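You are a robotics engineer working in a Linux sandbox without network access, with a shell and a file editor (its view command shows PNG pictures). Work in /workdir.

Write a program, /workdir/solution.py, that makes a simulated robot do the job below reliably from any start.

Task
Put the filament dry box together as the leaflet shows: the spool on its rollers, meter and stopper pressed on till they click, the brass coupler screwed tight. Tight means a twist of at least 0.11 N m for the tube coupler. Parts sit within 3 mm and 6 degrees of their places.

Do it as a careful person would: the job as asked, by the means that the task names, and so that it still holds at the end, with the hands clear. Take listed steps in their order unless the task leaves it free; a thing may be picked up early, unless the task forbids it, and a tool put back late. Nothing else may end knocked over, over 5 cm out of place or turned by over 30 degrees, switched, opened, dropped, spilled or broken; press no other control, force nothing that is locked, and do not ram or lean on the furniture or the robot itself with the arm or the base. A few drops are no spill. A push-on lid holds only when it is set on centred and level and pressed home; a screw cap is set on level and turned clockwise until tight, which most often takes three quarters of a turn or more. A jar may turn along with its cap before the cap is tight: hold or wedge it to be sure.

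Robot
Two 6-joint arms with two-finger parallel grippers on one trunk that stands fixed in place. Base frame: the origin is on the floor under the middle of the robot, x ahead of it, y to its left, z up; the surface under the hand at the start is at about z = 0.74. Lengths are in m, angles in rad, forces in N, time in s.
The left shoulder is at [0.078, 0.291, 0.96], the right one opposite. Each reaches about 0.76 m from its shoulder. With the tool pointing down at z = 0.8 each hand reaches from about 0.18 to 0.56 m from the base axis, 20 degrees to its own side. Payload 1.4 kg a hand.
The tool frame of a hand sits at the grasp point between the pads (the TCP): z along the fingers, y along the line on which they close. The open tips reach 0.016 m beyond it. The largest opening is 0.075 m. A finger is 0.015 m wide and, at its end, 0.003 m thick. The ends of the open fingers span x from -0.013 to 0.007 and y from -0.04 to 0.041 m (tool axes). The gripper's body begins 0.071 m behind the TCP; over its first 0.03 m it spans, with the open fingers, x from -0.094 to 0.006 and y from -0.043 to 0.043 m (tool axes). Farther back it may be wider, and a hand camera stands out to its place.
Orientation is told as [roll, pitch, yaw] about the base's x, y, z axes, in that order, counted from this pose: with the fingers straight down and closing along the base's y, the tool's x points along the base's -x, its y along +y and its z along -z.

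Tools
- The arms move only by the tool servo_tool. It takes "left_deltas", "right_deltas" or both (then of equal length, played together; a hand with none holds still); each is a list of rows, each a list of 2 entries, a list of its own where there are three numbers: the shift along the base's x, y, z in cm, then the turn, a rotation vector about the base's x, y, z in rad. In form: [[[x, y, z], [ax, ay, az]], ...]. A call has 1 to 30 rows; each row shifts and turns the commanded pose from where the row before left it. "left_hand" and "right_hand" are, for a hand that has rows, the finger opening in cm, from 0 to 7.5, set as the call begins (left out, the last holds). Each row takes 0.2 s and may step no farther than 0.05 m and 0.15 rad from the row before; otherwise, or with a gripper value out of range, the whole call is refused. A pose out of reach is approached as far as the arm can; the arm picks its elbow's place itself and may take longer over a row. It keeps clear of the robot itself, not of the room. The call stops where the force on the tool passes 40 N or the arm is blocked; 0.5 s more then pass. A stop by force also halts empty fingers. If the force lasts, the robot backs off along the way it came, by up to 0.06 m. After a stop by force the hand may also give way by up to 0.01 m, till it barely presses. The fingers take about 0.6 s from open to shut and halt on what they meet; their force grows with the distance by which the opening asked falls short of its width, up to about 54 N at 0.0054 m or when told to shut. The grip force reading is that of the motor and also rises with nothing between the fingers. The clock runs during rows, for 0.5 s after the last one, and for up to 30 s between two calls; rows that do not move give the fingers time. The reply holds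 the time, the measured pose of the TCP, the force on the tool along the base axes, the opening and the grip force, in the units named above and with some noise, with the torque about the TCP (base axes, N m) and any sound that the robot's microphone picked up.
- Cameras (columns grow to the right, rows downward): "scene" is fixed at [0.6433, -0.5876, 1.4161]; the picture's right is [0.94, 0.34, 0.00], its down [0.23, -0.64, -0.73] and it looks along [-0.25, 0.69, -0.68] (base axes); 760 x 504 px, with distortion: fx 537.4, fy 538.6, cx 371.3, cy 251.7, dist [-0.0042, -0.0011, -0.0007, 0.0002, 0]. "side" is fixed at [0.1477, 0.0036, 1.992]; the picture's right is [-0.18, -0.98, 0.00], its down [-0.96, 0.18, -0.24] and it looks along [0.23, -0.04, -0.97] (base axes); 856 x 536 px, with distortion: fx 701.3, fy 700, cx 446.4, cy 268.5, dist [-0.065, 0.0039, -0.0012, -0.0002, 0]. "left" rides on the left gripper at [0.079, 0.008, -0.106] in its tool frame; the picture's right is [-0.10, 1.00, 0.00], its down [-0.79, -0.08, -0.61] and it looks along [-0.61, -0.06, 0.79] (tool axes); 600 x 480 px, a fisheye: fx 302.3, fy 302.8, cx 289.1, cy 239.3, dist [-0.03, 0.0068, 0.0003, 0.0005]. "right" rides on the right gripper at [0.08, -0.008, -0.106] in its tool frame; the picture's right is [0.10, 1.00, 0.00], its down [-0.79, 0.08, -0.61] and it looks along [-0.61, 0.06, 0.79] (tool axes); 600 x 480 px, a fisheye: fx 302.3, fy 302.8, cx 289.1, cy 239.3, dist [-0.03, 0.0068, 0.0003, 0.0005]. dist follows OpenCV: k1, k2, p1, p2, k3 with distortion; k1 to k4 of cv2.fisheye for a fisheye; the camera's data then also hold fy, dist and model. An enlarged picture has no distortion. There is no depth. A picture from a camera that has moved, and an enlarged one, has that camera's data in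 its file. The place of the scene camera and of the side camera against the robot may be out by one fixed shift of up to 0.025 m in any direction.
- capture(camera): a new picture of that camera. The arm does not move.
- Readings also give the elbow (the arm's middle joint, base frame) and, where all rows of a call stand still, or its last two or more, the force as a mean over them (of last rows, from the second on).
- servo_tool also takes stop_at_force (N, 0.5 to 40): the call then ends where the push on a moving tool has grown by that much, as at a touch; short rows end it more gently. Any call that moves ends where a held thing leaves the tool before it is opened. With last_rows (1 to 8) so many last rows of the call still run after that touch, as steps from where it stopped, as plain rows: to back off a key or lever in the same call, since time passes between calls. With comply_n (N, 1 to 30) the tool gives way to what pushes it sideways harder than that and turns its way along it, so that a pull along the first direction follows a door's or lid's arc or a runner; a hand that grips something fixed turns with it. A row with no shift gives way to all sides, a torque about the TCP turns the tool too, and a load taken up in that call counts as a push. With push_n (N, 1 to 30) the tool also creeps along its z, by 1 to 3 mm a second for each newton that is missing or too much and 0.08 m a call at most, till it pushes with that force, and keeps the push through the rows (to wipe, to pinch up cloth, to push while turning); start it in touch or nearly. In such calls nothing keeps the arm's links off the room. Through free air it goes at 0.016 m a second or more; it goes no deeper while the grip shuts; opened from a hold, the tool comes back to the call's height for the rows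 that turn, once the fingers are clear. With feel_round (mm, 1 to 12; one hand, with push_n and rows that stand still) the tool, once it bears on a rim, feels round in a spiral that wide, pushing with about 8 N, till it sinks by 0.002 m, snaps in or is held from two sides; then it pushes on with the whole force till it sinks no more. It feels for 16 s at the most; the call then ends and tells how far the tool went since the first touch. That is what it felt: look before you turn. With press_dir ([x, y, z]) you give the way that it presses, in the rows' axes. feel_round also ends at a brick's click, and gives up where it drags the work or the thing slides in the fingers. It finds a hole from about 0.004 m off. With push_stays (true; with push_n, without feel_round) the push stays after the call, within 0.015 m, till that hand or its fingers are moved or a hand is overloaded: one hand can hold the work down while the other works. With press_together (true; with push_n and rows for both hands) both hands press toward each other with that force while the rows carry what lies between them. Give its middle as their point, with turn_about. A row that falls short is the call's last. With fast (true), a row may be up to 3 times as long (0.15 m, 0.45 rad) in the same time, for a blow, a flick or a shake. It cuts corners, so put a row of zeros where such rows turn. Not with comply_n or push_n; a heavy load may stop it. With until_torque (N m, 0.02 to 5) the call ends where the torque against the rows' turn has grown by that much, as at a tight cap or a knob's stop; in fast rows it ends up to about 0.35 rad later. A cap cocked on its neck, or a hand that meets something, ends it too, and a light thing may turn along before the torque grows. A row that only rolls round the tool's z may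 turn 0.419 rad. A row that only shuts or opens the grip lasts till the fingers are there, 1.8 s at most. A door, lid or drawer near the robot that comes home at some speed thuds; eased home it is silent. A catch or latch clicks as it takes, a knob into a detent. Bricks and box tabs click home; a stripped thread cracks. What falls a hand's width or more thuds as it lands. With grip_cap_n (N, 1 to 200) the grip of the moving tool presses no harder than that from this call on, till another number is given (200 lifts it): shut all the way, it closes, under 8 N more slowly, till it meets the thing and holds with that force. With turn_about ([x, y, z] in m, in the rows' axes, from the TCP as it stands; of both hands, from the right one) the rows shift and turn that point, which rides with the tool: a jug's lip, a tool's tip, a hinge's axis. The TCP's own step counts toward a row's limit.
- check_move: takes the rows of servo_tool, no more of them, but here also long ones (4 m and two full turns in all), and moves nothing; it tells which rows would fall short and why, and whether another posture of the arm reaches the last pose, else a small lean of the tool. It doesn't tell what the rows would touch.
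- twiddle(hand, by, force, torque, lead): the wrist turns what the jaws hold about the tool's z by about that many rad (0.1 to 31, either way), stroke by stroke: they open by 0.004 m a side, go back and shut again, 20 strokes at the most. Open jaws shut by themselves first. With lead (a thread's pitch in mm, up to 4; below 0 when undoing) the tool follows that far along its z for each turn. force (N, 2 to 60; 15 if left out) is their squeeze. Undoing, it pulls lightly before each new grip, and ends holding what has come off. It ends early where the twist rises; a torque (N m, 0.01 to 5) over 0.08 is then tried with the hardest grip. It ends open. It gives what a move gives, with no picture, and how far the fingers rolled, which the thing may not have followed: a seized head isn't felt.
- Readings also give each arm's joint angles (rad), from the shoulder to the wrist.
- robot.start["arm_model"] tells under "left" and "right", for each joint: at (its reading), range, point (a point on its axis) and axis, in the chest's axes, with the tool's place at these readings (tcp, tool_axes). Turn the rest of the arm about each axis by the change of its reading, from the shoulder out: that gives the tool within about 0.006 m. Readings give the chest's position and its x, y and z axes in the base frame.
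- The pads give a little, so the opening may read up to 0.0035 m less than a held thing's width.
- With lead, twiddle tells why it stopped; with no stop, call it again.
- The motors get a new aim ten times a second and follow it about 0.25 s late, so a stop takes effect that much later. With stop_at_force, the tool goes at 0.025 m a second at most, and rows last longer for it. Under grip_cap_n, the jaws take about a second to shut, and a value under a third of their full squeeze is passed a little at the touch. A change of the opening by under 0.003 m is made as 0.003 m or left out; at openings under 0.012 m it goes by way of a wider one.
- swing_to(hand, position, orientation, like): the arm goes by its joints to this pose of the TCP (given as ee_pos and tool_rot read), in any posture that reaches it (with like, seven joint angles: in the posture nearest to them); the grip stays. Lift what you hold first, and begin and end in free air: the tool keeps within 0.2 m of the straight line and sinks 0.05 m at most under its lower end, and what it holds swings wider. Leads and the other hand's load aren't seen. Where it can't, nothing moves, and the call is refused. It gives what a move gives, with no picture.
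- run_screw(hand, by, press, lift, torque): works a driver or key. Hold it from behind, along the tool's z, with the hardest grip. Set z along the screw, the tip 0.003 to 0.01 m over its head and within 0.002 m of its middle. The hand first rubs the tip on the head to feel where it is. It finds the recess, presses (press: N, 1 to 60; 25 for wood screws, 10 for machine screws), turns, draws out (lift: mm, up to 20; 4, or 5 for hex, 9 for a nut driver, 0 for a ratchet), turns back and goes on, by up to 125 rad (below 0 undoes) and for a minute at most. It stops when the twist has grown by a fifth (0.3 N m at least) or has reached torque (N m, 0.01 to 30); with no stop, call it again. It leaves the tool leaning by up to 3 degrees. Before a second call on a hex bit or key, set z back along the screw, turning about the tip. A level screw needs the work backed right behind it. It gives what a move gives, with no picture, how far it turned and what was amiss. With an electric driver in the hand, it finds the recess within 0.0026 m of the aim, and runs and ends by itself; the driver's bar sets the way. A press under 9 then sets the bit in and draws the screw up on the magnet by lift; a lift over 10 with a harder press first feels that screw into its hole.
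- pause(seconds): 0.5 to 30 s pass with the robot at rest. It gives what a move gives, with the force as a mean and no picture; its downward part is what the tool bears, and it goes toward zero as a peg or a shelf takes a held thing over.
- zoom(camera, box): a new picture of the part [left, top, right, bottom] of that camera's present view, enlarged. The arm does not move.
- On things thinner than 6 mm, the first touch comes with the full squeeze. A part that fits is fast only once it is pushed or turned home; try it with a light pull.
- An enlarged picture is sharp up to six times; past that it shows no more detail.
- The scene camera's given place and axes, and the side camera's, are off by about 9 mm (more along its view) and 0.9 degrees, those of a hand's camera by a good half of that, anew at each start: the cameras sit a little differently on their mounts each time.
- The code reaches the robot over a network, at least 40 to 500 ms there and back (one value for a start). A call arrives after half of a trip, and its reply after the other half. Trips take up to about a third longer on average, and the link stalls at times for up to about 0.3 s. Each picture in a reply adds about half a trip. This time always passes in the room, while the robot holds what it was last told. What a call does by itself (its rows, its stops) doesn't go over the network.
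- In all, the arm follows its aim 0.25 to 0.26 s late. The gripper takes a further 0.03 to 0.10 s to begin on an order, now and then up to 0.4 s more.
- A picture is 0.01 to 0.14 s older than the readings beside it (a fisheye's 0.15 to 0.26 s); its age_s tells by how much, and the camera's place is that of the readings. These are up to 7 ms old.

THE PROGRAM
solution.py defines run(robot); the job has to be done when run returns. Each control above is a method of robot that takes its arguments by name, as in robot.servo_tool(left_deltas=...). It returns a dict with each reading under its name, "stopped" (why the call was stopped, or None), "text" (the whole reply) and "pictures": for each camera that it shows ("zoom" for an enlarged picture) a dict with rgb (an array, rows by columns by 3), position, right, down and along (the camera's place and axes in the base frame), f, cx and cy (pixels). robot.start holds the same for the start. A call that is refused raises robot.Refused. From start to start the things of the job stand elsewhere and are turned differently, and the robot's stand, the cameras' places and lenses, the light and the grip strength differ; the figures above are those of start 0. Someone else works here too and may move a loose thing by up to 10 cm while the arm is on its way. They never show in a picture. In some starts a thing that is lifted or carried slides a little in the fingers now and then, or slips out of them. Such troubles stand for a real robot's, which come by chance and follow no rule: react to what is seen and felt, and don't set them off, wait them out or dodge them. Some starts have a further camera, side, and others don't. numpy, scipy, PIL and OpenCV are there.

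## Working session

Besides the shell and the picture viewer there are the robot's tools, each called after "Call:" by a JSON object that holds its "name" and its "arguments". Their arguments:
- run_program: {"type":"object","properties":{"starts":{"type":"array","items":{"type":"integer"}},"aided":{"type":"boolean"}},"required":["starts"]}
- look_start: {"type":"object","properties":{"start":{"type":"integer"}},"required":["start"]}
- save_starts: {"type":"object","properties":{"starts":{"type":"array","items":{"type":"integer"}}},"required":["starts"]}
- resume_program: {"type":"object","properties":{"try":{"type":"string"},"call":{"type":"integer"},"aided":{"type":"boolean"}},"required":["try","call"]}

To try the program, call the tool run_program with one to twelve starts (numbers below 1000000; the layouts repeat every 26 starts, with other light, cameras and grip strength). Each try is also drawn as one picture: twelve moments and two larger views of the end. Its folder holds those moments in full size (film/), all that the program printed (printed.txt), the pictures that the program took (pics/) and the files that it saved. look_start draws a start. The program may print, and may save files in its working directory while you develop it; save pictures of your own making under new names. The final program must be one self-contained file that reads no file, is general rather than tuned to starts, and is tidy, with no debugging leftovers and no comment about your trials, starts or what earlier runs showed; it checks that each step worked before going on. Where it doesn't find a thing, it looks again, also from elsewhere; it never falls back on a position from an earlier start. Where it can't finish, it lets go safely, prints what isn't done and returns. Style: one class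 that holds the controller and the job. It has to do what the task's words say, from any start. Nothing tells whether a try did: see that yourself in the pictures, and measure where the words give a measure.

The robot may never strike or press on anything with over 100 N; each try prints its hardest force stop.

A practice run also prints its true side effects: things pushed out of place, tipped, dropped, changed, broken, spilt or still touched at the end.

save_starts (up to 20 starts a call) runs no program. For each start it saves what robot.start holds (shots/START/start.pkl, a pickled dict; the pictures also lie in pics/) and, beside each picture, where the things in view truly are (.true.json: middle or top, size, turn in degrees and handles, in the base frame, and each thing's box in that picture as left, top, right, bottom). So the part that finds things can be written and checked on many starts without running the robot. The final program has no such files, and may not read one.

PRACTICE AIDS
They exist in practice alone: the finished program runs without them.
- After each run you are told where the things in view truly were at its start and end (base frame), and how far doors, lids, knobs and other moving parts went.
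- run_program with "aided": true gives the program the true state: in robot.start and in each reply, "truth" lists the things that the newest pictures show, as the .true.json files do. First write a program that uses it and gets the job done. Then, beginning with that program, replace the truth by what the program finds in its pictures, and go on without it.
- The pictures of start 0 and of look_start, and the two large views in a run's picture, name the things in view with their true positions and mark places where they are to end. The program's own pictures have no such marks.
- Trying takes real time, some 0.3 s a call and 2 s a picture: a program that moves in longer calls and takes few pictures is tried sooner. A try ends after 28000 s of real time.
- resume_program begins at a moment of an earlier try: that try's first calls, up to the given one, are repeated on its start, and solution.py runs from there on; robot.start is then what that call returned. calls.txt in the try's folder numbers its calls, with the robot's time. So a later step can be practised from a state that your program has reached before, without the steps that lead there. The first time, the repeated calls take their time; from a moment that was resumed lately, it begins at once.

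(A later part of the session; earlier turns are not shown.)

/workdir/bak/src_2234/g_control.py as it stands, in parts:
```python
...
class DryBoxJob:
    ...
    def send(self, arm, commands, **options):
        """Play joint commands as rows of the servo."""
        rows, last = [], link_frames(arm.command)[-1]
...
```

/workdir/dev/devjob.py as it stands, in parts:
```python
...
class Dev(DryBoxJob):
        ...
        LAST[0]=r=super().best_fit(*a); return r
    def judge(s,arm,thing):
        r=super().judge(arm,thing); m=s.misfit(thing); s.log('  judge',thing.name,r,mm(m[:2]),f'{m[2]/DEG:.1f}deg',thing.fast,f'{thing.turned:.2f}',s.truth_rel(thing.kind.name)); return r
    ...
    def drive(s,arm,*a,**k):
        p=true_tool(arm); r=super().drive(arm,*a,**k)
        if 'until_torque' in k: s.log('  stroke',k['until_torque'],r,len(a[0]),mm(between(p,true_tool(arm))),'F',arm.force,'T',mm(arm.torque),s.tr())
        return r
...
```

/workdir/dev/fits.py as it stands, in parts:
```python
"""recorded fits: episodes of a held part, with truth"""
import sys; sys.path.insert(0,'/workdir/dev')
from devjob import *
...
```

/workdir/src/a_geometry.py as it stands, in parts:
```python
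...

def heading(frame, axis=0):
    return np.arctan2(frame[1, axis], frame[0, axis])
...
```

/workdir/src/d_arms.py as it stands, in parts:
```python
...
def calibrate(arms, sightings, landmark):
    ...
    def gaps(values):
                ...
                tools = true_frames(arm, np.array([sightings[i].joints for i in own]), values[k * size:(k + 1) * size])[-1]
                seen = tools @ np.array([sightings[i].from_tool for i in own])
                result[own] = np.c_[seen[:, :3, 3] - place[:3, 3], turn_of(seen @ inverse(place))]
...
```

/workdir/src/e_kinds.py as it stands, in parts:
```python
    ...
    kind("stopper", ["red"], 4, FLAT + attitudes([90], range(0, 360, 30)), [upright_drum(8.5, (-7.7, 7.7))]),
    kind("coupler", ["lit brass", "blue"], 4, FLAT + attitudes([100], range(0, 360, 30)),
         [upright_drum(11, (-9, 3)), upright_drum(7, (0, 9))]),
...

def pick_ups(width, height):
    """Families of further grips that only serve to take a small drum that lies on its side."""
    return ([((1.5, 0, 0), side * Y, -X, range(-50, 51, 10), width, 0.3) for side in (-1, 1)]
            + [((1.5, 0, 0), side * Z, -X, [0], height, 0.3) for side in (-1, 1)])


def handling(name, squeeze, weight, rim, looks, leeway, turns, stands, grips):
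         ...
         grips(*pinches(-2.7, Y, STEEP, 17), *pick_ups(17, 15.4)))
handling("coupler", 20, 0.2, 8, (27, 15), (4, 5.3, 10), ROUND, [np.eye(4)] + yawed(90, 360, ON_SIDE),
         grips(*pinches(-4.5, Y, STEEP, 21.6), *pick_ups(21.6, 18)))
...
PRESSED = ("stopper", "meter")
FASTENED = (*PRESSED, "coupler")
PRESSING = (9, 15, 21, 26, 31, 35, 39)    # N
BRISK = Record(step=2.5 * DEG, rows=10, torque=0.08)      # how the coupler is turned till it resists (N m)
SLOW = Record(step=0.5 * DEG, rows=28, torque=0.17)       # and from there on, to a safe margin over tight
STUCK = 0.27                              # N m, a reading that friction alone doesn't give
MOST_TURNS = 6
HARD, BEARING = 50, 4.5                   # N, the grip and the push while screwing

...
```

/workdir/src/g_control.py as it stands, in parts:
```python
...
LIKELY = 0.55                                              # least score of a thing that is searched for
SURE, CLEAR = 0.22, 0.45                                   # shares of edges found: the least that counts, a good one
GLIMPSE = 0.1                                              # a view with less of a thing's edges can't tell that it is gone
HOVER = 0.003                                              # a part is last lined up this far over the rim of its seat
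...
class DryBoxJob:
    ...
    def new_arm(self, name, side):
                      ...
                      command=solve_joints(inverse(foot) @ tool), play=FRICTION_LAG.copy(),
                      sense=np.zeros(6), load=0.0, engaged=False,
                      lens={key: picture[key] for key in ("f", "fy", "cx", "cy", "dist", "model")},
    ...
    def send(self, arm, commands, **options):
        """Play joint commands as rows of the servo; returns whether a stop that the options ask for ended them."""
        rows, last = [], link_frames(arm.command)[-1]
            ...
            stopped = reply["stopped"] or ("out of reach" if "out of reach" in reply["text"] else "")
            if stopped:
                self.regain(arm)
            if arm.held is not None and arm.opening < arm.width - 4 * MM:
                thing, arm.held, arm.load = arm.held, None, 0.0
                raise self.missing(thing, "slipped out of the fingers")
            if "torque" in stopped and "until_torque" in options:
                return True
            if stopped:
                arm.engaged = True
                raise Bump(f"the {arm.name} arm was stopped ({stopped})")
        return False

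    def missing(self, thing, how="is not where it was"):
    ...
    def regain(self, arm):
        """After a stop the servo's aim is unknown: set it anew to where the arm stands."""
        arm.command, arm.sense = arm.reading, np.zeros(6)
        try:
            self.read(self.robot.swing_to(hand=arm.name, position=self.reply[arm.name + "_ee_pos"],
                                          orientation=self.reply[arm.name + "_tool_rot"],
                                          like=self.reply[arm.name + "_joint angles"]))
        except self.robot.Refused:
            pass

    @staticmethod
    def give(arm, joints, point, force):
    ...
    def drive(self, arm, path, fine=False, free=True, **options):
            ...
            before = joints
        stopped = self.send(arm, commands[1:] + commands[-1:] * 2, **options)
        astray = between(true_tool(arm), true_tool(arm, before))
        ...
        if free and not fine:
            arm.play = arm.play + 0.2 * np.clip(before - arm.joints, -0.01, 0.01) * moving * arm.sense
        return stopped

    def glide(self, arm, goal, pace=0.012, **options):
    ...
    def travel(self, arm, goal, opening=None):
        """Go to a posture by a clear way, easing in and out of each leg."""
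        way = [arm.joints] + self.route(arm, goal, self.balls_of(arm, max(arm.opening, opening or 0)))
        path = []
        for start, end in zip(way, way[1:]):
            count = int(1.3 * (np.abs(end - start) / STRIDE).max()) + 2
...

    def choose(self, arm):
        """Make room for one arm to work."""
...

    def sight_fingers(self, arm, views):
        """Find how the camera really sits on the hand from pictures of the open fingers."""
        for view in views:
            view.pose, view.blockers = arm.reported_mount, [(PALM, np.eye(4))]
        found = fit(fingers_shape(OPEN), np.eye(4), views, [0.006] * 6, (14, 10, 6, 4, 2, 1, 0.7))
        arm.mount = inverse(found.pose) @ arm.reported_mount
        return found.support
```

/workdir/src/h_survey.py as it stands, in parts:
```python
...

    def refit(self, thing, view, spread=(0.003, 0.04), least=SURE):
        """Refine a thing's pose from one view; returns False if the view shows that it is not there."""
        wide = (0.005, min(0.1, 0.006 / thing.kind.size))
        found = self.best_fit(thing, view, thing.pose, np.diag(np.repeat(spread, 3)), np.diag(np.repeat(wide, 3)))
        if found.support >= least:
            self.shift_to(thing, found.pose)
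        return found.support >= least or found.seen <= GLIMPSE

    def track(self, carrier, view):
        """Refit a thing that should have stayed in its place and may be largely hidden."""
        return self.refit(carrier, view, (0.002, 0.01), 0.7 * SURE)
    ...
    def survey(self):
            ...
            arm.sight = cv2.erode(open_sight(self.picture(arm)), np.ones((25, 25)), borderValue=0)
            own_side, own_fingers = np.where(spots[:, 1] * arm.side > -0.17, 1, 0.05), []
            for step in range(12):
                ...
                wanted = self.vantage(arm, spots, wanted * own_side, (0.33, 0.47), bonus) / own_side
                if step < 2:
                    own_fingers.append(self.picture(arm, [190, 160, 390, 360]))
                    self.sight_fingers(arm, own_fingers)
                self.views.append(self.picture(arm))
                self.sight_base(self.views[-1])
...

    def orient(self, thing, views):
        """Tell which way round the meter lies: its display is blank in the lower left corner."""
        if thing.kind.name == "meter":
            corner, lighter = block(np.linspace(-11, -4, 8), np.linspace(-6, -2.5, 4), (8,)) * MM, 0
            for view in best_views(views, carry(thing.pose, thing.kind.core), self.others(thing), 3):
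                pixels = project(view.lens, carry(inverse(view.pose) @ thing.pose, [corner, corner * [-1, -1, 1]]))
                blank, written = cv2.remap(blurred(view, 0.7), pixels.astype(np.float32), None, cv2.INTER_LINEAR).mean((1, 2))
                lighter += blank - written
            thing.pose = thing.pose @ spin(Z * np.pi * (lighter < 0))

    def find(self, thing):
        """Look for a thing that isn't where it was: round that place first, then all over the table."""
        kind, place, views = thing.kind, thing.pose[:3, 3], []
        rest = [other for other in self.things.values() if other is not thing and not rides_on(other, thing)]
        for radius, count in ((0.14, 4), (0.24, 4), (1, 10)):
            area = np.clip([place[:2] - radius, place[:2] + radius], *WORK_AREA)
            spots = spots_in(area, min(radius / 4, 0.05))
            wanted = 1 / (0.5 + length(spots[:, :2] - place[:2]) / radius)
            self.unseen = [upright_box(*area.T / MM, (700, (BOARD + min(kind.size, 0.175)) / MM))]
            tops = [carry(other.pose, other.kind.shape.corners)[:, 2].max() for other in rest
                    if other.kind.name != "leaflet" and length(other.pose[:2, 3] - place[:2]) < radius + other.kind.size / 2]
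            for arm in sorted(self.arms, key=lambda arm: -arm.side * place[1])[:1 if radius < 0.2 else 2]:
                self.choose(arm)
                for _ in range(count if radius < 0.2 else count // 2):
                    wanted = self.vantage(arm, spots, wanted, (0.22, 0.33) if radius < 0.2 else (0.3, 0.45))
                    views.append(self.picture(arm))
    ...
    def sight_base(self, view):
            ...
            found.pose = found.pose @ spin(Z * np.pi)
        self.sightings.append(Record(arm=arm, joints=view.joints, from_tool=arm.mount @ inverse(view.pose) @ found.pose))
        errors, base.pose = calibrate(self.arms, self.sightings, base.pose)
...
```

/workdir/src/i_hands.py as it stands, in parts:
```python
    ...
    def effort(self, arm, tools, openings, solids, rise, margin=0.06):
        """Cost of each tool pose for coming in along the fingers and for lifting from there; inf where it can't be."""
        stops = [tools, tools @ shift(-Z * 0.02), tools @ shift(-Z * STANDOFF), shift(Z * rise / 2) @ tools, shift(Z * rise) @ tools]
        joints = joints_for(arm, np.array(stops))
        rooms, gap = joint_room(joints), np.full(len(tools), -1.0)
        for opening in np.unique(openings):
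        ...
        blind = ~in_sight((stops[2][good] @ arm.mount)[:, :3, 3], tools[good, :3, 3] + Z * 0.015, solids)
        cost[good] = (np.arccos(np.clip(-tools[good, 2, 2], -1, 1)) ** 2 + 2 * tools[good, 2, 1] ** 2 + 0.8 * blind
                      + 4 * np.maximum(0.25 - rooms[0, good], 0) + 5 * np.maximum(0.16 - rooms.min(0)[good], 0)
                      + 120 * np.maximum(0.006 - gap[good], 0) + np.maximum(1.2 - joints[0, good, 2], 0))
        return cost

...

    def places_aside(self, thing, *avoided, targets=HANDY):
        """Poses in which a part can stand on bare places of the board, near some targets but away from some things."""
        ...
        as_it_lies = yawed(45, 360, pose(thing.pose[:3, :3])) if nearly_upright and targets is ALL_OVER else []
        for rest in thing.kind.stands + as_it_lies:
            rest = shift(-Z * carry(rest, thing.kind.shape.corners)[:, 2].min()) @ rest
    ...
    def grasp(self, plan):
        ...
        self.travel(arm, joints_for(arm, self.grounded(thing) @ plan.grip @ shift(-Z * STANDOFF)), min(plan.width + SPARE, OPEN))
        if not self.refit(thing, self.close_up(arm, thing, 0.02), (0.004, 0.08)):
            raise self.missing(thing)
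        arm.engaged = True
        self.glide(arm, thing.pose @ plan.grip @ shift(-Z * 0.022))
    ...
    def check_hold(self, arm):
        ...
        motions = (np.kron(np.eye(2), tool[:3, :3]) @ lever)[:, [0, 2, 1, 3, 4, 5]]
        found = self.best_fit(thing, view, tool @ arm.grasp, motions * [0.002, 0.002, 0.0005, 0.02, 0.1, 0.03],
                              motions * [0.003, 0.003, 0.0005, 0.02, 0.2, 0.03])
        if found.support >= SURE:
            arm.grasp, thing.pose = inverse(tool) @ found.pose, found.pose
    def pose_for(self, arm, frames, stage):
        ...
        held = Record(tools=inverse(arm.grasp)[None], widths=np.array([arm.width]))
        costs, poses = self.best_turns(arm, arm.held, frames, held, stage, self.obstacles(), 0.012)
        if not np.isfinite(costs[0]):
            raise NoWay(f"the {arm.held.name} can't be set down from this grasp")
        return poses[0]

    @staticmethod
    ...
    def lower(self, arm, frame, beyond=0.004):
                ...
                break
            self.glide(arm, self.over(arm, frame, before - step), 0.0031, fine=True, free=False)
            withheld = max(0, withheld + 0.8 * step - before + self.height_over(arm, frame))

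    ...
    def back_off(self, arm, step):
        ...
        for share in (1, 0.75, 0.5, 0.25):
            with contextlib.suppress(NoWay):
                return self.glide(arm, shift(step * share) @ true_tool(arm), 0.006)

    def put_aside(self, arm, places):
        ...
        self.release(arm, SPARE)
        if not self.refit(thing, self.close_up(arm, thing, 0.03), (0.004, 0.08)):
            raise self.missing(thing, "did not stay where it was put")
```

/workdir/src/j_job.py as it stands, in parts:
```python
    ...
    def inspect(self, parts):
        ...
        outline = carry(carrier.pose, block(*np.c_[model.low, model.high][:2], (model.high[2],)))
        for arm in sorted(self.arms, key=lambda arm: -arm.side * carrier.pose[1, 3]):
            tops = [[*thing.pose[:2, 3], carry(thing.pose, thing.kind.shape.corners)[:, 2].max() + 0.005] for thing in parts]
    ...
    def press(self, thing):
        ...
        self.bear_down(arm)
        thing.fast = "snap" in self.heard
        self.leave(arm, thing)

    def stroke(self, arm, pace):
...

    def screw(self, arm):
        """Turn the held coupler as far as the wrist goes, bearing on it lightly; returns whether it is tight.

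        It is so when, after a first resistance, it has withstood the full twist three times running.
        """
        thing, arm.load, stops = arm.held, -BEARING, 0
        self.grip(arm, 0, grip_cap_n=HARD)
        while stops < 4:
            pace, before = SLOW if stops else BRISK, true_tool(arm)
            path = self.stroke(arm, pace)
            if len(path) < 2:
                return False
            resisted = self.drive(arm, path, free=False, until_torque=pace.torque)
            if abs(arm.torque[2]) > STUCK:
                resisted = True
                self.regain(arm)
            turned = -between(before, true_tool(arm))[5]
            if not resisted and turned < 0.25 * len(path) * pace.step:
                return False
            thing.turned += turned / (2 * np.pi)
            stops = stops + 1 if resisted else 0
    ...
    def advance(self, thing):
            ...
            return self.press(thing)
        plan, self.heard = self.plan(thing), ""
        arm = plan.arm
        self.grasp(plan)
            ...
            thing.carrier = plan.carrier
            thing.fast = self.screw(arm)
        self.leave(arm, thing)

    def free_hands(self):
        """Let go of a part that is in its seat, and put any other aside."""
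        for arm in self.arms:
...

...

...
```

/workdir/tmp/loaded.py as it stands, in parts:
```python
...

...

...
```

```bash
cd /workdir; cat > tmp/e1.py <<'EOF'
import sys; sys.path.insert(0,'/workdir/dev')
from edit import *
# 1. fits
replace_def('h_survey.py','best_fit','''
    def best_fit(self, thing, view, start, likely, possible, steps, reach, enough):
        """Fit a thing's shape to a view. While its support is not enough, it is also tried from some steps away,
        and such a fit is taken if it explains clearly more of the picture.

        likely and possible are the errors of the pose to start from, each as six columns of small motions.
        """
        attempt = functools.partial(fit, thing.kind.shape, views=[view], count=int(400 + 5000 * thing.kind.size), others=self.others(thing))
        best = attempt(start, spread=likely @ likely.T, reaches=[each for each in (6, 4, 3, 2, 1, 0.7, 0.5) if each <= reach])
        to_beat = 1.15 * best.explained + 0.006
        for step in steps:
            if best.support < enough and best.seen > GLIMPSE:
                other = attempt(nudged(start, step), spread=possible @ possible.T, reaches=(reach + 4, 4, 2, 1, 0.7, 0.5))
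                merit = other.explained / (1 + 1.5 * length(between(start, other.pose)[3:]))
                if merit > to_beat and other.seen > GLIMPSE:
                    best, to_beat = other, merit
        return best
''')
replace_def('h_survey.py','refit','''
    def refit(self, thing, view, spread=(0.003, 0.04), least=SURE):
        """Refine a thing's pose from one view; returns False if the view shows that it is not there."""
        wide = np.diag(np.repeat((0.005, min(0.1, 0.006 / thing.kind.size)), 3))
        steps = np.c_[1.6 * ring(8), self.random.normal(size=(8, 4)) * [0.4, 1, 1, 1]] @ wide
        found = self.best_fit(thing, view, thing.pose, np.diag(np.repeat(spread, 3)), wide, steps, 6, CLEAR)
        if found.support >= least:
            self.shift_to(thing, found.pose)
        return found.support >= least or found.seen <= GLIMPSE
''')
sub('a_geometry.py',('''def heading(frame''','''def ring(count):
    """Points on the unit circle, each far from those just before it."""
    angles = np.arange(count) * 2.4
    return np.c_[np.cos(angles), np.sin(angles)]


def heading(frame'''))
sub('i_hands.py',('''        found = self.best_fit(thing, view, tool @ arm.grasp, motions * [0.002, 0.002, 0.0005, 0.02, 0.1, 0.03],
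                              motions * [0.003, 0.003, 0.0005, 0.02, 0.2, 0.03])
''','''        slides = np.r_[np.outer([0, 0.005, 0.01, 0.015], -motions[2, :2]), 0.004 * ring(6)]
        steps = np.c_[slides, [0] * 4 + [0.15, -0.15] * 3] @ motions[:, [0, 1, 4]].T
        found = self.best_fit(thing, view, tool @ arm.grasp, motions * [0.0015, 0.0015, 0.0005, 0.01, 0.03, 0.015],
                              motions * [0.003, 0.003, 0.0005, 0.015, 0.1, 0.02], steps, 3, PLAIN)
'''))
sub('g_control.py',('''SURE, CLEAR = 0.22, 0.45                                   # shares of edges found: the least that counts, a good one
''','''SURE, CLEAR, PLAIN = 0.22, 0.45, 0.6                       # shares of edges found: the least that counts, good, very good
'''))
# 2. fingers
replace_def('g_control.py','sight_fingers','''
    def sight_fingers(self, arm, views):
        """Find how the camera really sits on the hand from pictures of the open fingers; returns how well they show it."""
        for view in views:
            view.pose, view.blockers = arm.reported_mount, [(PALM, np.eye(4))]
        starts = block((-6, 0, 6), (-6, 0, 6), (-12, 0, 12)) * MM @ arm.reported_mount[:3, :3].T
        found = max((fit(fingers_shape(OPEN), shift(start), views, [0.006] * 6, (8, 5, 3, 2, 1, 0.7), 300, np.eye(4))
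                     for start in starts), key=lambda each: each.support)
        found = fit(fingers_shape(OPEN), found.pose, views, [0.006] * 6, (2, 1, 0.7), prior=np.eye(4))
        arm.mount = inverse(found.pose) @ arm.reported_mount
        return found.support
''')
sub('h_survey.py',('''own_side, own_fingers = np.where(spots[:, 1] * arm.side > -0.17, 1, 0.05), []''','''own_side, own_fingers, support = np.where(spots[:, 1] * arm.side > -0.17, 1, 0.05), [], 0'''),
('''                if step < 2:
                    own_fingers.append(self.picture(arm, [190, 160, 390, 360]))
                    self.sight_fingers(arm, own_fingers)
''','''                if step < 2 or step < 5 and support < CLEAR:
                    own_fingers.append(self.look_at(arm, true_tool(arm)[:3, 3], 0.05))
                    support = self.sight_fingers(arm, own_fingers)
'''),
('''from_tool=arm.mount @ inverse(view.pose) @ found.pose''','''from_camera=inverse(view.pose) @ found.pose'''))
sub('d_arms.py',('''seen = tools @ np.array([sightings[i].from_tool for i in own])''','''seen = tools @ arm.mount @ np.array([sightings[i].from_camera for i in own])'''))
# 3. stops
sub('g_control.py',('''sense=np.zeros(6), load=0.0, engaged=False,''','''sense=np.zeros(6), load=0.0, engaged=False, adrift=False,'''),
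('''        """Play joint commands as rows of the servo; returns whether a stop that the options ask for ended them."""''','''        """Play joint commands as rows of the servo."""'''),
('''            if stopped:
                self.regain(arm)
            if arm.held''','''            if stopped:
                for each in self.arms:
                    each.adrift = True
                self.regain(arm)
            if arm.held'''),
('''            if "torque" in stopped and "until_torque" in options:
                return True
''',''),
('''was stopped ({stopped})")
        return False
''','''was stopped ({stopped})")
'''),
('''arm.command, arm.sense = arm.reading, np.zeros(6)
''','''arm.command, arm.sense, arm.adrift = arm.reading, np.zeros(6), False
'''),
('''        try:
            self.read(self.robot.swing_to(hand=arm.name, position=self.reply[arm.name + "_ee_pos"],
                                          orientation=self.reply[arm.name + "_tool_rot"],
                                          like=self.reply[arm.name + "_joint angles"]))
        except self.robot.Refused:
            pass
''','''        with contextlib.suppress(self.robot.Refused):
            self.read(self.robot.swing_to(hand=arm.name, position=self.reply[arm.name + "_ee_pos"],
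                                          orientation=self.reply[arm.name + "_tool_rot"],
                                          like=self.reply[arm.name + "_joint angles"]))
'''),
('''        stopped = self.send(arm, commands[1:]''','''        self.send(arm, commands[1:]'''),
('''* moving * arm.sense
        return stopped
''','''* moving * arm.sense
'''),
('''easing in and out of each leg."""
''','''easing in and out of each leg."""
        if arm.adrift:
            self.regain(arm)
'''))
# 4. screwing
replace_def('j_job.py','stroke','''
    def stroke(self, arm, steps):
        """Joint angles that turn the held coupler on clockwise by some steps, as far as there is room."""
        axis = shift(arm.held.pose[:3, 3])
        path = joints_for(arm, axis @ spins(Z, -np.arange(steps + 1) * SCREW_STEP) @ inverse(axis) @ true_tool(arm))
        free = joint_room(path) > 0.02
        free[free] = arm_clearance(arm, path[free], hand_balls(arm.width + SPARE / 2), self.obstacles()) > -0.003
        return path[1:1 + np.append(free[1:], False).argmin()] - path[0] + arm.joints
''')
replace_def('j_job.py','screw','''
    def screw(self, arm):
        """Turn the held coupler as far as the wrist goes, bearing on it lightly; returns whether it is tight.

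        It goes step by step where the twist is not known to be low, so that the box isn't turned along.
        """
        thing, arm.load, twists = arm.held, -BEARING, []
        self.grip(arm, 0, grip_cap_n=HARD)
        for _ in range(60):
            wary = len(twists) < 2 or max(twists[-2:]) > RISING
            before, path = true_tool(arm), self.stroke(arm, 1 if wary else 5)
            if not len(path):
                break
            self.drive(arm, path, fine=wary and bool(twists), free=False)
            thing.turned -= between(before, true_tool(arm))[5] / (2 * np.pi)
            twists.append(arm.torque[2] + np.cross((true_tool(arm) - thing.pose)[:3, 3], arm.force)[2])
            if any(len(twists) >= steps and min(twists[-steps:]) > twist for twist, steps in TIGHT):
                return True
        return False
''')
sub('e_kinds.py',('''BRISK = Record(step=2.5 * DEG, rows=10, torque=0.08)      # how the coupler is turned till it resists (N m)
SLOW = Record(step=0.5 * DEG, rows=28, torque=0.17)       # and from there on, to a safe margin over tight
STUCK = 0.27                              # N m, a reading that friction alone doesn't give
MOST_TURNS = 6
''','''SCREW_STEP = 2.8 * DEG
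RISING = 0.14                             # N m, the most twist that the joints' friction shows by itself
TIGHT = ((0.27, 2), (0.2, 8))             # twists that tell a tight coupler when they are read so many steps running
MOST_TURNS = 5                            # a coupler that turns on for longer has not caught its thread
'''),
('''handling("coupler", 20, 0.2, 8, (27, 15), (4, 5.3, 10)''','''handling("coupler", 20, 0.2, 9, (28, 16), (4, 7, 10)'''))
sub('j_job.py',('''            thing.fast = self.screw(arm)
        self.leave(arm, thing)
''','''            thing.fast = self.screw(arm)
        self.leave(arm, thing)
        if thing.turned > MOST_TURNS and not thing.fast:
            unseat(thing)
'''),('''if attempts == ATTEMPTS or thing.turned > MOST_TURNS:''','''if attempts == ATTEMPTS:'''))
# 6, 9 effort
sub('i_hands.py',('''        cost[good] = (np.arccos(np.clip(-tools[good, 2, 2], -1, 1)) ** 2 + 2 * tools[good, 2, 1] ** 2 + 0.8 * blind
                      + 4 * np.maximum(0.25 - rooms[0, good], 0) + 5 * np.maximum(0.16 - rooms.min(0)[good], 0)
                      + 120 * np.maximum(0.006 - gap[good], 0) + np.maximum(1.2 - joints[0, good, 2], 0))
''','''        tilt = np.arccos(np.clip(-tools[good, 2, 2], -1, 1))
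        cost[good] = (tilt ** 2 + 10 * np.maximum(tilt - 0.88, 0) + 2 * tools[good, 2, 1] ** 2 + 0.8 * blind
                      + 4 * np.maximum(0.25 - rooms[0, good], 0) + 5 * np.maximum(0.16 - rooms.min(0)[good], 0)
                      + 120 * np.maximum(0.006 - gap[good], 0) + np.maximum(1.2 - joints[0, good, 2], 0)
                      + sum(np.exp(-length((joints[0, good] - mishap) / 0.4) ** 2) for mishap in arm.mishaps))
'''),
('''lifting from there; inf where it can't be."""''','''lifting from there; inf where it can't be.

        Postures like those in which something has gone wrong cost more.
        """'''),
# 7
('''            self.glide(arm, self.over(arm, frame, before - step), 0.0031, fine=True, free=False)
''','''            with contextlib.suppress(NoWay):
                self.glide(arm, self.over(arm, frame, before - step), 0.0031, fine=True, free=False)
'''),
# 8
('''    def places_aside(self, thing, *avoided, targets=HANDY):''','''    def places_aside(self, thing, *avoided, targets=HANDY, stands=None):'''),
('''for rest in thing.kind.stands + as_it_lies:''','''for rest in stands or thing.kind.stands + as_it_lies:'''),
('''        costs, poses = self.best_turns(arm, arm.held, frames, held, stage, self.obstacles(), 0.012)
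        if not np.isfinite(costs[0]):
            raise NoWay(f"the {arm.held.name} can't be set down from this grasp")
        return poses[0]
''','''        if frames:
            costs, poses = self.best_turns(arm, arm.held, frames, held, stage, self.obstacles(), 0.012)
            if np.isfinite(costs[0]):
                return poses[0]
        raise NoWay(f"the {arm.held.name} can't be set down from this grasp")
'''))
sub('g_control.py',('''adrift=False,''','''adrift=False, mishaps=[],'''))
sub('j_job.py',('''                self.put_aside(arm, self.places_aside(arm.held))
''','''                try:
                    self.put_aside(arm, self.places_aside(arm.held))
                except NoWay:
                    as_it_hangs = yawed(45, 360, spin(Y * np.pi) @ pose(arm.grasp[:3, :3]))
                    self.put_aside(arm, [shift(Z * 0.01) @ place for place in self.places_aside(arm.held, stands=as_it_hangs)])
'''),
('''                print(f"Trying again: {trouble}.")
''','''                print(f"Trying again: {trouble}.")
                for arm in self.arms:
                    arm.mishaps += [arm.joints] * arm.engaged
'''),
('''        thing.fast = "snap" in self.heard
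''','''        thing.fast = "snap" in self.heard
        arm.mishaps += [arm.joints] * (not thing.fast)
'''))
sub('/workdir/dev/devjob.py',('''        if 'until_torque' in k: s.log('  stroke',k['until_torque'],r,len(a[0]),mm(between(p,true_tool(arm))),'F',arm.force,'T',mm(arm.torque),s.tr())''',
'''        if sys._getframe(1).f_code.co_name=='screw': s.log('  stroke',len(a[0]),mm(between(p,true_tool(arm))),'F',arm.force,'T',mm(arm.torque),'twist',mm(arm.torque[2]+np.cross((true_tool(arm)-arm.held.pose)[:3,3],arm.force)[2]),s.tr())'''),
('''    def judge(s,arm,thing):''','''    def sight_fingers(s,arm,views):
        r=super().sight_fingers(arm,views); s.log('  fingers',arm.name,f'{r:.2f}',mm(between(arm.reported_mount,arm.mount))); return r
    def judge(s,arm,thing):'''))
EOF
python3 tmp/e1.py && cat dev/fits.py && python3 - <<'EOF'
import sys; sys.path.insert(0,'/workdir/dev')
from devjob import *
for st in (15,17,18):
    D=pickle.load(open(f'/workdir/tmp/dump_029_{st}.pkl','rb'))['drives']
    a=[];b=[]
    for d in D:
        if d['by'].startswith('screw') and np.abs(d['c1']-d['r1']).max()>0.006:
            arm=Record(errors=d['errors'],foot=d['foot'],joints=d['j1']); T=true_tool(arm); c=carry(T,PAD)
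            a.append(d['torque'][2]); b.append(d['torque'][2]+np.cross(T[:3,3]-c,d['force'])[2])
    a=np.array(a);b=np.array(b); k=a<.16
    print(st,k.sum(),mm([a[k].mean(),a[k].std(),a[k].max()]),mm([b[k].mean(),b[k].std(),b[k].max()]),mm(a[~k]),mm(b[~k]))
EOF
```

```text
"""recorded fits: episodes of a held part, with truth"""
import sys; sys.path.insert(0,'/workdir/dev')
from devjob import *
def load_fits(tag):
    return [Record(**f) for f in pickle.load(open(f'/workdir/tmp/dump_{tag}.pkl','rb'))['fits']]
def view_of(f):
    return Record(rgb=cv2.imread(f.file)[...,::-1].copy(),lens=f.lens,pose=f.pose,tone=f.tone,cache={},blockers=[(fingers_shape(round(f.opening,3)),f.tool),(PALM,f.tool)])
def kind_of(n): return KINDS[n.split()[0]]
def others_of(f): return [(kind_of(n).shape,p) for n,p in f.poses.items() if n!=f.name]
def truth_of(f,frame):
    k=kind_of(f.name)
    if not any(NAMES.get(x)==k.name for x in f.fresh): return None
    return min(f.truth[k.name],key=lambda t:length(np.array(t['centre'])-carry(frame,k.shape.centre)))
def tilt_of(name,frame):
    c=frame[2,2]; n=name.split()[0]
    if n in('roller','spool'): return np.arcsin(abs(c))/DEG
    return np.arccos(np.clip(abs(c) if n=='cartridge' else c,-1,1))/DEG
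def episodes(F):
    out=[]; cur=None
    for f in F:
        if f.by=='check_hold':
            if cur is None or cur[0].name!=f.name: cur=[]; out.append(cur)
            cur.append(f)
        elif f.held is None: cur=None
    return out
15 45 [ 60.2  18.9 100. ] [63.9 19.  97.5] [240. 480. 430. 380.] [239.5 479.4 428.9 378.8]
17 45 [ 64.   20.5 120. ] [ 65.2  20.6 120.6] [430. 180.] [432.1 182.2]
18 46 [ 74.1  22.1 140. ] [ 90.3  21.8 144.1] [480. 380.] [489.1 394.2]
```

```bash
cd /workdir; cat > tmp/e2.py <<'EOF'
import sys; sys.path.insert(0,'/workdir/dev')
from edit import *
sub('j_job.py',('''twists.append(arm.torque[2] + np.cross((true_tool(arm) - thing.pose)[:3, 3], arm.force)[2])''','''twists.append(arm.torque[2])'''))
sub('/workdir/dev/devjob.py',(''','twist',mm(arm.torque[2]+np.cross((true_tool(arm)-arm.held.pose)[:3,3],arm.force)[2])''',''))
replace_def('h_survey.py','orient','''
    def orient(self, thing, views):
        """Tell how a part lies that looks much the same either way: a small one that may have fallen over, or the meter."""
        views = best_views(views, carry(thing.pose, thing.kind.core), self.others(thing), 5)
        if thing.name in ("stopper", "coupler"):
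            attempt = functools.partial(fit, thing.kind.shape, views=views, spread=[0.002] * 3 + [0.08, 0.08, 0.2],
                                        reaches=(4, 2, 1, 0.7), count=250, others=self.others(thing))
            rests = [standing(thing.pose[:3, 3], yaw * DEG) @ tilt for tilt, yaws in thing.kind.rests for yaw in yaws]
            best = max(map(attempt, rests), key=lambda found: found.explained)
            if best.explained > 1.1 * attempt(thing.pose).explained + 0.004:
                thing.pose = best.pose
        if thing.name == "stopper":
            ends = [np.c_[radius * ring(24), np.full(24, end * 7.7)] * MM for end in (1, -1) for radius in (2.5, 6.7)]
            hollow = 0
            for view in views:
                top, top_rim, bottom, bottom_rim = brightness(view, thing.pose, ends)
                eye = carry(inverse(thing.pose), view.pose[:3, 3])
                facing = np.sign(eye[2]) * max(abs(unit(eye)[2]) - 0.3, 0) / length(eye) ** 2
                hollow += facing * (HOLE_SHADE - (top / top_rim if eye[2] > 0 else bottom / bottom_rim))
            thing.pose = thing.pose @ spin(X * np.pi * (hollow > 0))
        if thing.name == "meter":
            corner = block(np.linspace(-11, -4, 8), np.linspace(-6, -2.5, 4), (8,)) * MM
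            blank, written = sum((brightness(view, thing.pose, [corner, corner * [-1, -1, 1]]) for view in views), np.zeros(2))
            thing.pose = thing.pose @ spin(Z * np.pi * (blank < written))
''')
sub('a_geometry.py',('''# ---------------------------------------------------------------- shapes''','''def brightness(view, frame, patches):
    """How bright a view shows each of some patches, given as points in a frame."""
    pixels = project(view.lens, carry(inverse(view.pose) @ frame, patches))
    return cv2.remap(view.rgb, pixels.astype(np.float32), None, cv2.INTER_LINEAR).mean((1, 2)) + 1


# ---------------------------------------------------------------- shapes'''))
sub('e_kinds.py',('''PRESSING = ''','''HOLE_SHADE = 0.8                          # the middle of the stopper's open end is darker than this share of its rim
PRESSING = '''),
('''FLAT + attitudes([100], range(0, 360, 30)),''','''FLAT + attitudes([100], range(0, 360, 30)) + attitudes([180], [0]),'''))
EOF
python3 tmp/e2.py; cat tmp/p2.py; cat > tmp/o1.py <<'EOF'
import sys; sys.path.insert(0,'/workdir/dev')
from devjob import *
import harness
harness.fit=fit=_fit if '_fit' in globals() else fit
ims=[]
for f in sorted(glob.glob('/workdir/states/*'))+['/workdir/tmp/s24.pkl']:
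    if os.path.isdir(f): continue
    d=U(open(f,'rb')).load(); job=DryBoxJob.__new__(DryBoxJob); vars(job).update(d); out=[os.path.basename(f)]
    for name in('stopper','coupler'):
        th=job.things[name]; t=d['_truth'][name][0]; z0=th.pose[:3,2].copy(); t0=time.process_time()
        job.orient(th,job.views)
        views=best_views(job.views,carry(th.pose,th.kind.core),job.others(th),5)
        out.append(f"{name} true {t['tilt']} was {np.arccos(z0[2])/DEG:.0f} now {np.arccos(np.clip(th.pose[2,2],-1,1))/DEG:.0f} turned {np.arccos(np.clip(z0@th.pose[:3,2],-1,1))/DEG:.0f}")
        if name=='stopper':
            ends=[np.c_[r*ring(24),np.full(24,e*7.7)]*MM for e in(1,-1) for r in(2.5,6.7)]; rs=[]
            for v in views:
                a,b,c,e=brightness(v,th.pose,ends); eye=carry(inverse(th.pose),v.pose[:3,3]); rs.append(f'{unit(eye)[2]:.1f}:{a/b if eye[2]>0 else c/e:.2f}')
            out.append(' '.join(rs))
    print(' | '.join(out),flush=True)
EOF
python3 tmp/o1.py
```

```text
import sys; sys.path.insert(0,'/workdir/dev')
from off import *
for s in sys.argv[1:]:
    job=offline(s); line=f'{s:>2} '; t0=time.process_time(); job.orient(job.things['meter'],job.views)
    for n in PARTS:
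        th=job.things[n]; line+='| '+n[:3]+' '
        for k in range(6):
            try:
                p=job.next_move(th) if hasattr(job,'next_move') else job.plan(th)
            except Trouble:
                job.lost=[]; c,ss=job.free_seats(th); line+=f'NONE({np.isfinite(job.access(th,[job.grounded(th)],"take").costs).sum()},{np.isfinite(job.access(th,ss,"seat").costs).sum()}) '; th.pose=ss[0]; th.carrier=c; break
            a=p.thing.pose@p.grip; b=p.carrier.pose@p.seat@p.grip; line+=('' if p.thing is th else p.thing.name[:3]+':')+f'{p.arm.name[0]}{p.cost:.1f}/{np.arccos(min(1,-a[2,2]))/DEG:.0f}'+('H' if abs(p.width-.0475)<1e-4 else '')+' '
            p.thing.pose=p.carrier.pose@p.seat
            if p.carrier is not job.board: th.carrier=p.carrier; break
    try: line+=f'| turn {job.plan(th).cost:.1f}'
    except Trouble: line+='| turn NONE'
    print(line,round(time.process_time()-t0),flush=True)Traceback (most recent call last):
  File "/workdir/tmp/e2.py", line 30, in <module>
    sub('a_geometry.py',('''# ---------------------------------------------------------------- shapes''','''def brightness(view, frame, patches):
    ~~~^^^^^^^^^^^^^^^^^^^^^^^^^^^^^^^^^^^^^^^^^^^^^^^^^^^^^^^^^^^^^^^^^^^^^^^^^^^^^^^^^^^^^^^^^^^^^^^^^^^^^^^^^^^^^^^^^^^^^^^^^^^^^^^^^^^^^^^^^^
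        """How bright a view shows each of some patches, given as points in a frame."""
        ^^^^^^^^^^^^^^^^^^^^^^^^^^^^^^^^^^^^^^^^^^^^^^^^^^^^^^^^^^^^^^^^^^^^^^^^^^^^^^^
    ...<3 lines>...
    
    
    # ---------------------------------------------------------------- shapes'''))
    ^^^^^^^^^^^^^^^^^^^^^^^^^^^^^^^^^^^^^^^^^^^^^^^^^^^^^^^^^^^^^^^^^^^^^^^^^^^^^^
  File "/workdir/dev/edit.py", line 5, in sub
    assert s.count(a)==1,(p,a,s.count(a)); s=s.replace(a,b)
           ^^^^^^^^^^^^^
AssertionError: ('/workdir/src/a_geometry.py', '# ---------------------------------------------------------------- shapes', 0)
Traceback (most recent call last):
  File "/workdir/tmp/o1.py", line 11, in <module>
    job.orient(th,job.views)
    ~~~~~~~~~~^^^^^^^^^^^^^^
  File "/workdir/tmp/loaded.py", line 1478, in orient
    top, top_rim, bottom, bottom_rim = brightness(view, thing.pose, ends)
                                       ^^^^^^^^^^
NameError: name 'brightness' is not defined
```

```bash
cd /workdir; cat > tmp/e3.py <<'EOF'
import sys; sys.path.insert(0,'/workdir/dev')
from edit import *
sub('b_fit.py',('''# ---------------------------------------------------------------- shapes''','''def brightness(view, frame, patches):
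    """How bright a view shows each of some patches, given as points in a frame."""
    pixels = project(view.lens, carry(inverse(view.pose) @ frame, patches))
    return cv2.remap(view.rgb, pixels.astype(np.float32), None, cv2.INTER_LINEAR).mean((1, 2)) + 1


# ---------------------------------------------------------------- shapes'''))
sub('e_kinds.py',('''PRESSING = ''','''HOLE_SHADE = 0.8                          # the middle of the stopper's open end is darker than this share of its rim
PRESSING = '''),
('''FLAT + attitudes([100], range(0, 360, 30)),''','''FLAT + attitudes([100], range(0, 360, 30)) + attitudes([180], [0]),'''))
EOF
python3 tmp/e3.py; python3 tmp/o1.py
```

```text
0.pkl | stopper true 0 was 1 now 1 turned 0 | 0.7:0.91 0.8:0.98 0.7:1.05 0.7:0.96 0.8:0.93 | coupler true 0 was 1 now 1 turned 0
1.pkl | stopper true 0 was 3 now 3 turned 0 | 0.9:1.01 0.9:1.05 0.6:0.88 0.7:0.90 0.7:0.80 | coupler true 0 was 0 now 0 turned 0
10.pkl | stopper true 90 was 86 now 86 turned 0 | 0.0:0.92 0.2:0.82 -0.3:0.87 -0.1:1.02 0.1:0.93 | coupler true 0 was 2 now 2 turned 0
11.pkl | stopper true 0 was 3 now 3 turned 0 | 1.0:1.06 1.0:1.08 0.9:1.03 0.7:1.01 0.8:0.99 | coupler true 0 was 3 now 3 turned 0
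12.pkl | stopper true 0 was 1 now 1 turned 0 | 0.8:0.99 0.8:1.02 0.8:0.98 0.6:0.91 0.8:0.90 | coupler true 0 was 1 now 1 turned 0
13.pkl | stopper true 0 was 3 now 3 turned 0 | 0.9:1.07 0.8:0.97 0.9:0.99 1.0:1.11 0.8:0.82 | coupler true 19 was 13 now 13 turned 0
14.pkl | stopper true 0 was 4 now 4 turned 0 | 0.9:0.94 0.9:0.96 0.7:0.93 0.9:1.02 0.9:0.91 | coupler true 0 was 3 now 3 turned 0
15.pkl | stopper true 0 was 2 now 2 turned 0 | 0.9:1.03 0.8:0.95 0.9:1.04 1.0:1.09 0.9:1.14 | coupler true 21 was 97 now 97 turned 0
16.pkl | stopper true 90 was 89 now 91 turned 180 | -0.4:0.82 -0.6:0.50 -0.4:0.53 -0.4:0.79 -0.7:0.61 | coupler true 0 was 1 now 1 turned 0
17.pkl | stopper true 0 was 2 now 2 turned 0 | 0.9:1.03 1.0:1.05 1.0:0.99 0.9:1.02 0.7:0.92 | coupler true 0 was 3 now 3 turned 0
18.pkl | stopper true 0 was 3 now 3 turned 0 | 0.9:1.02 1.0:1.04 0.9:1.02 0.7:0.82 0.6:0.93 | coupler true 0 was 3 now 3 turned 0
19.pkl | stopper true 0 was 3 now 3 turned 0 | 0.9:1.02 1.0:1.06 0.6:0.95 0.9:1.04 0.9:0.88 | coupler true 24 was 22 now 22 turned 0
2.pkl | stopper true 0 was 1 now 1 turned 0 | 0.9:1.06 0.7:0.86 0.5:0.95 0.8:0.93 0.6:0.98 | coupler true 0 was 1 now 1 turned 0
20.pkl | stopper true 90 was 96 now 84 turned 180 | -0.1:0.96 0.2:0.96 -0.4:0.70 0.1:1.03 0.2:1.00 | coupler true 0 was 1 now 1 turned 0
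21.pkl | stopper true 0 was 2 now 2 turned 0 | 0.9:1.10 1.0:1.08 1.0:1.12 0.8:1.05 1.0:1.09 | coupler true 0 was 2 now 2 turned 0
22.pkl | stopper true 0 was 2 now 2 turned 0 | 0.9:1.04 1.0:1.06 0.9:1.10 0.9:0.94 0.9:0.99 | coupler true 0 was 2 now 2 turned 0
23.pkl | stopper true 90 was 96 now 96 turned 0 | 0.0:0.92 0.2:0.83 0.4:0.81 0.3:0.87 -0.1:0.91 | coupler true 0 was 5 now 5 turned 0
3.pkl | stopper true 0 was 1 now 1 turned 0 | 0.9:0.93 0.8:0.99 1.0:1.05 0.8:1.01 0.9:1.08 | coupler true 18 was 13 now 13 turned 0
4.pkl | stopper true 0 was 1 now 1 turned 0 | 1.0:1.02 0.7:1.00 0.9:1.05 0.9:1.02 1.0:1.06 | coupler true 0 was 3 now 3 turned 0
5.pkl | stopper true 0 was 0 now 0 turned 0 | 0.9:1.07 0.9:1.13 1.0:1.02 0.6:0.89 0.7:1.01 | coupler true 0 was 3 now 3 turned 0
6.pkl | stopper true 0 was 2 now 2 turned 0 | 0.9:0.94 1.0:1.10 0.8:0.85 0.6:1.01 0.9:0.95 | coupler true 0 was 1 now 1 turned 0
7.pkl | stopper true 0 was 2 now 2 turned 0 | 0.9:0.96 0.7:0.93 0.8:1.02 0.7:0.85 0.9:0.98 | coupler true 0 was 2 now 2 turned 0
8.pkl | stopper true 90 was 95 now 85 turned 180 | -0.2:0.87 -0.0:0.97 0.2:0.89 -0.6:0.75 -0.3:0.93 | coupler true 0 was 1 now 1 turned 0
9.pkl | stopper true 0 was 1 now 1 turned 0 | 0.9:1.12 0.9:0.99 0.8:0.90 0.9:0.94 0.9:1.07 | coupler true 0 was 3 now 3 turned 0
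s24.pkl | stopper true 0 was 1 now 1 turned 0 | 0.9:1.07 1.0:1.09 0.9:0.96 0.8:0.96 0.9:0.98 | coupler true 20 was 15 now 15 turned 0
```

```bash
cd /workdir; cat > tmp/o2.py <<'EOF'
import sys; sys.path.insert(0,'/workdir/dev')
from fits import *
class J(DryBoxJob):
    def __init__(s): s.random=np.random.default_rng(0)
    def others(s,t): return others_of(s.f)
job=J()
for tag in '11 15 17 18 19 20 24'.split():
    F=load_fits('029_'+tag); out=[]
    for f in F:
        if f.by=='refit' and f.held is None and f.name in('stopper','coupler','meter') and f.found[2,3]<.78 and f.support>SURE:
            job.f=f; th=new_thing(f.name,f.found); v=view_of(f); job.orient(th,[v]); t=truth_of(f,f.found)
            a=length(between(f.found,th.pose)[3:])/DEG if f.name=='meter' else np.arccos(np.clip(f.found[:3,2]@th.pose[:3,2],-1,1))/DEG
            s=f"{f.n} {f.name[:3]} {f.support:.2f} t{t['tilt'] if t else '?'} {np.arccos(f.found[2,2])/DEG:.0f}"+(f">{np.arccos(th.pose[2,2])/DEG:.0f}({a:.0f})" if a>1 else '')
            out.append(s)
    print(tag,' | '.join(out))
EOF
python3 tmp/o2.py
```

```text
11 320 sto 0.71 t0 1 | 324 sto 0.60 t0 1 | 346 sto 0.69 t0 1 | 350 sto 0.67 t0 1 | 369 sto 0.67 t0 1 | 372 sto 0.68 t0 1 | 393 sto 0.72 t0 1 | 397 sto 0.56 t0 1 | 415 sto 0.70 t0 1 | 420 sto 0.63 t0 1 | 441 sto 0.67 t0 1 | 446 sto 0.60 t0 1 | 465 sto 0.70 t0 1 | 468 sto 0.60 t0 1 | 487 sto 0.73 t0 1 | 490 sto 0.63 t0 1 | 508 sto 0.65 t0 1 | 511 sto 0.58 t0 1 | 529 sto 0.53 t0 0 | 532 sto 0.58 t0 0 | 546 sto 0.59 t0 1
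15 353 sto 0.68 t0 1 | 356 sto 0.62 t0 1 | 402 met 0.70 t11 11 | 405 met 0.62 t11 11 | 449 cou 0.63 t21 22 | 454 cou 0.49 t21 21
17 338 sto 0.63 t0 1 | 342 sto 0.51 t0 1 | 376 met 0.69 t16 16 | 380 met 0.62 t16 16 | 394 met 0.58 t0 0 | 396 met 0.68 t0 0 | 401 met 0.67 t0 1 | 462 cou 0.51 t0 1 | 466 cou 0.53 t0 0
18 326 sto 0.69 t0 1 | 329 sto 0.53 t0 1 | 384 met 0.49 t0 0 | 429 cou 0.64 t0 1 | 433 cou 0.55 t0 0
19 970 sto 0.32 t0 95>0(95) | 973 sto 0.31 t0 96>1(96) | 991 sto 0.56 t180 0>180(180) | 995 sto 0.59 t180 1>179(180) | 1061 sto 0.64 t180 3>177(180) | 1075 sto 0.59 t180 3>177(180) | 1079 sto 0.55 t180 3>177(180) | 1148 sto 0.49 t180 2>178(180) | 1162 sto 0.62 t180 3>177(180) | 1166 sto 0.54 t180 3>177(180)
20 308 sto 0.44 t90 96>84(180) | 312 sto 0.47 t90 96>84(180) | 554 sto 0.43 t180 2>178(180) | 567 sto 0.61 t180 3>177(180) | 572 sto 0.48 t180 3>177(180)
24 45 met 0.71 t0 0 | 49 met 0.73 t0 0 | 61 met 0.75 t0 1 | 334 sto 0.79 t0 0 | 339 sto 0.46 t0 0 | 426 sto 0.84 t0 1 | 440 sto 0.77 t0 1 | 444 sto 0.57 t0 1 | 485 met 0.71 t0 1 | 488 met 0.70 t0 0 | 530 cou 0.65 t19 19 | 534 cou 0.56 t19 19
```

```bash
cd /workdir; cat > tmp/e4.py <<'EOF'
import sys; sys.path.insert(0,'/workdir/dev')
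from edit import *
sub('h_survey.py',('''    def find(self, thing):''','''    def examine(self, arm, thing):
        """Have a close look at a loose part; returns whether it lies the way that it was thought to."""
        view, before = self.close_up(arm, thing, 0.02), thing.pose
        if not self.refit(thing, view, (0.004, 0.08)):
            raise self.missing(thing)
        self.orient(thing, [view])
        return length(between(before, thing.pose)[3:]) < 30 * DEG

    def study(self, thing):
        """Look along a small part that lies on its side, to tell its ends apart."""
        def end_on(_, cameras):
            return 3 * np.abs(unit(cameras[:, :3, 3] - thing.pose[:3, 3]) @ thing.pose[:3, 2])

        for arm in self.nearest_first(thing.pose):
            with contextlib.suppress(NoWay):
                self.choose(arm)
                self.vantage(arm, thing.pose[None, :3, 3] + Z * 0.014, np.ones(1), (0.16, 0.28), end_on)
                return self.examine(arm, thing)

    def find(self, thing):'''),
('''for arm in sorted(self.arms, key=lambda arm: -arm.side * place[1])[:1 if radius < 0.2 else 2]:''','''for arm in self.nearest_first(thing.pose)[:1 if radius < 0.2 else 2]:'''),
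('''if thing.name in ("stopper", "coupler"):''','''if thing.name in SMALL:'''),
('''        views = best_views(views, carry(thing.pose, thing.kind.core), self.others(thing), 5)
''','''        if thing.carrier or thing.name not in FASTENED:
            return
        views = best_views(views, carry(thing.pose, thing.kind.core), self.others(thing), 5)
'''))
sub('g_control.py',('''    def choose(self, arm):''','''    def nearest_first(self, frame):
        return sorted(self.arms, key=lambda arm: -arm.side * frame[1, 3])

    def choose(self, arm):'''))
sub('j_job.py',('''for arm in sorted(self.arms, key=lambda arm: -arm.side * carrier.pose[1, 3]):''','''for arm in self.nearest_first(carrier.pose):'''),
('''        plan, self.heard = self.plan(thing), ""
''','''        if thing.name in SMALL and abs(thing.pose[2, 2]) < 0.7:
            self.study(thing)
        plan, self.heard = self.plan(thing), ""
'''))
sub('i_hands.py',('''        if not self.refit(thing, self.close_up(arm, thing, 0.02), (0.004, 0.08)):
            raise self.missing(thing)
''','''        if not self.examine(arm, thing):
            raise Trouble(f"the {thing.name} lies otherwise than it seemed")
'''),
('''        if not self.refit(thing, self.close_up(arm, thing, 0.03), (0.004, 0.08)):
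            raise self.missing(thing, "did not stay where it was put")''','''        self.examine(arm, thing)'''))
sub('e_kinds.py',('''FASTENED = (*PRESSED, "coupler")
''','''SMALL = ("stopper", "coupler")
FASTENED = (*PRESSED, "coupler")
'''),
('''def pick_ups(width, height):
    """Families of further grips that only serve to take a small drum that lies on its side."""
    return ([((1.5, 0, 0), side * Y, -X, range(-50, 51, 10), width, 0.3) for side in (-1, 1)]
            + [((1.5, 0, 0), side * Z, -X, [0], height, 0.3) for side in (-1, 1)])
''','''def pick_ups(width, height):
    """Families of further grips that only serve to take a small drum that lies on its side or upside down."""
    return ([((1.5, 0, 0), side * Y, -X, range(-50, 51, 10), width, 0.3) for side in (-1, 1)]
            + [((1.5, 0, 0), side * Z, -X, [0], height, 0.3) for side in (-1, 1)]
            + [(point * [-1, 1, -1], Y, Z, *rest) for point, _, _, *rest in pinches(-3, Y, (-50, -40, 40, 50), width)])
'''))
EOF
python3 tmp/e4.py; cat dev/off.py; cat > tmp/p3.py <<'EOF'
import sys; sys.path.insert(0,'/workdir/dev')
from off import *
for s in sys.argv[1:]:
  for name in ('stopper','coupler'):
    job=offline(s); line=f'{s:>2} {name} '
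    for n in PARTS[:6]:
        th=job.things[n]; c,ss=job.free_seats(th); th.pose=ss[0]; th.carrier=c
    th=job.things[name]; th.pose=shift(th.pose[:3,3])@spin(X*np.pi)
    for k in range(6):
        try: p=job.plan(th)
        except Trouble: line+='NONE'; break
        a=p.thing.pose@p.grip; b=p.carrier.pose@p.seat@p.grip; line+=('' if p.thing is th else p.thing.name[:3]+':')+f'{p.arm.name[0]}{p.cost:.1f}/{np.arccos(min(1,-a[2,2]))/DEG:.0f}>{np.arccos(min(1,-b[2,2]))/DEG:.0f} '
        p.thing.pose=p.carrier.pose@p.seat
        if p.carrier is not job.board: break
    print(line,flush=True)
EOF
```

```text
"""offline jobs from saved survey states"""
from devjob import *
class NoRobot: n=0; t=0; truth={}; start={}
def offline(s):
    r=NoRobot(); r.truth={}; return Dev.resume(r,f'/workdir/states/{s}.pkl' if not str(s).endswith('pkl') else s)
```

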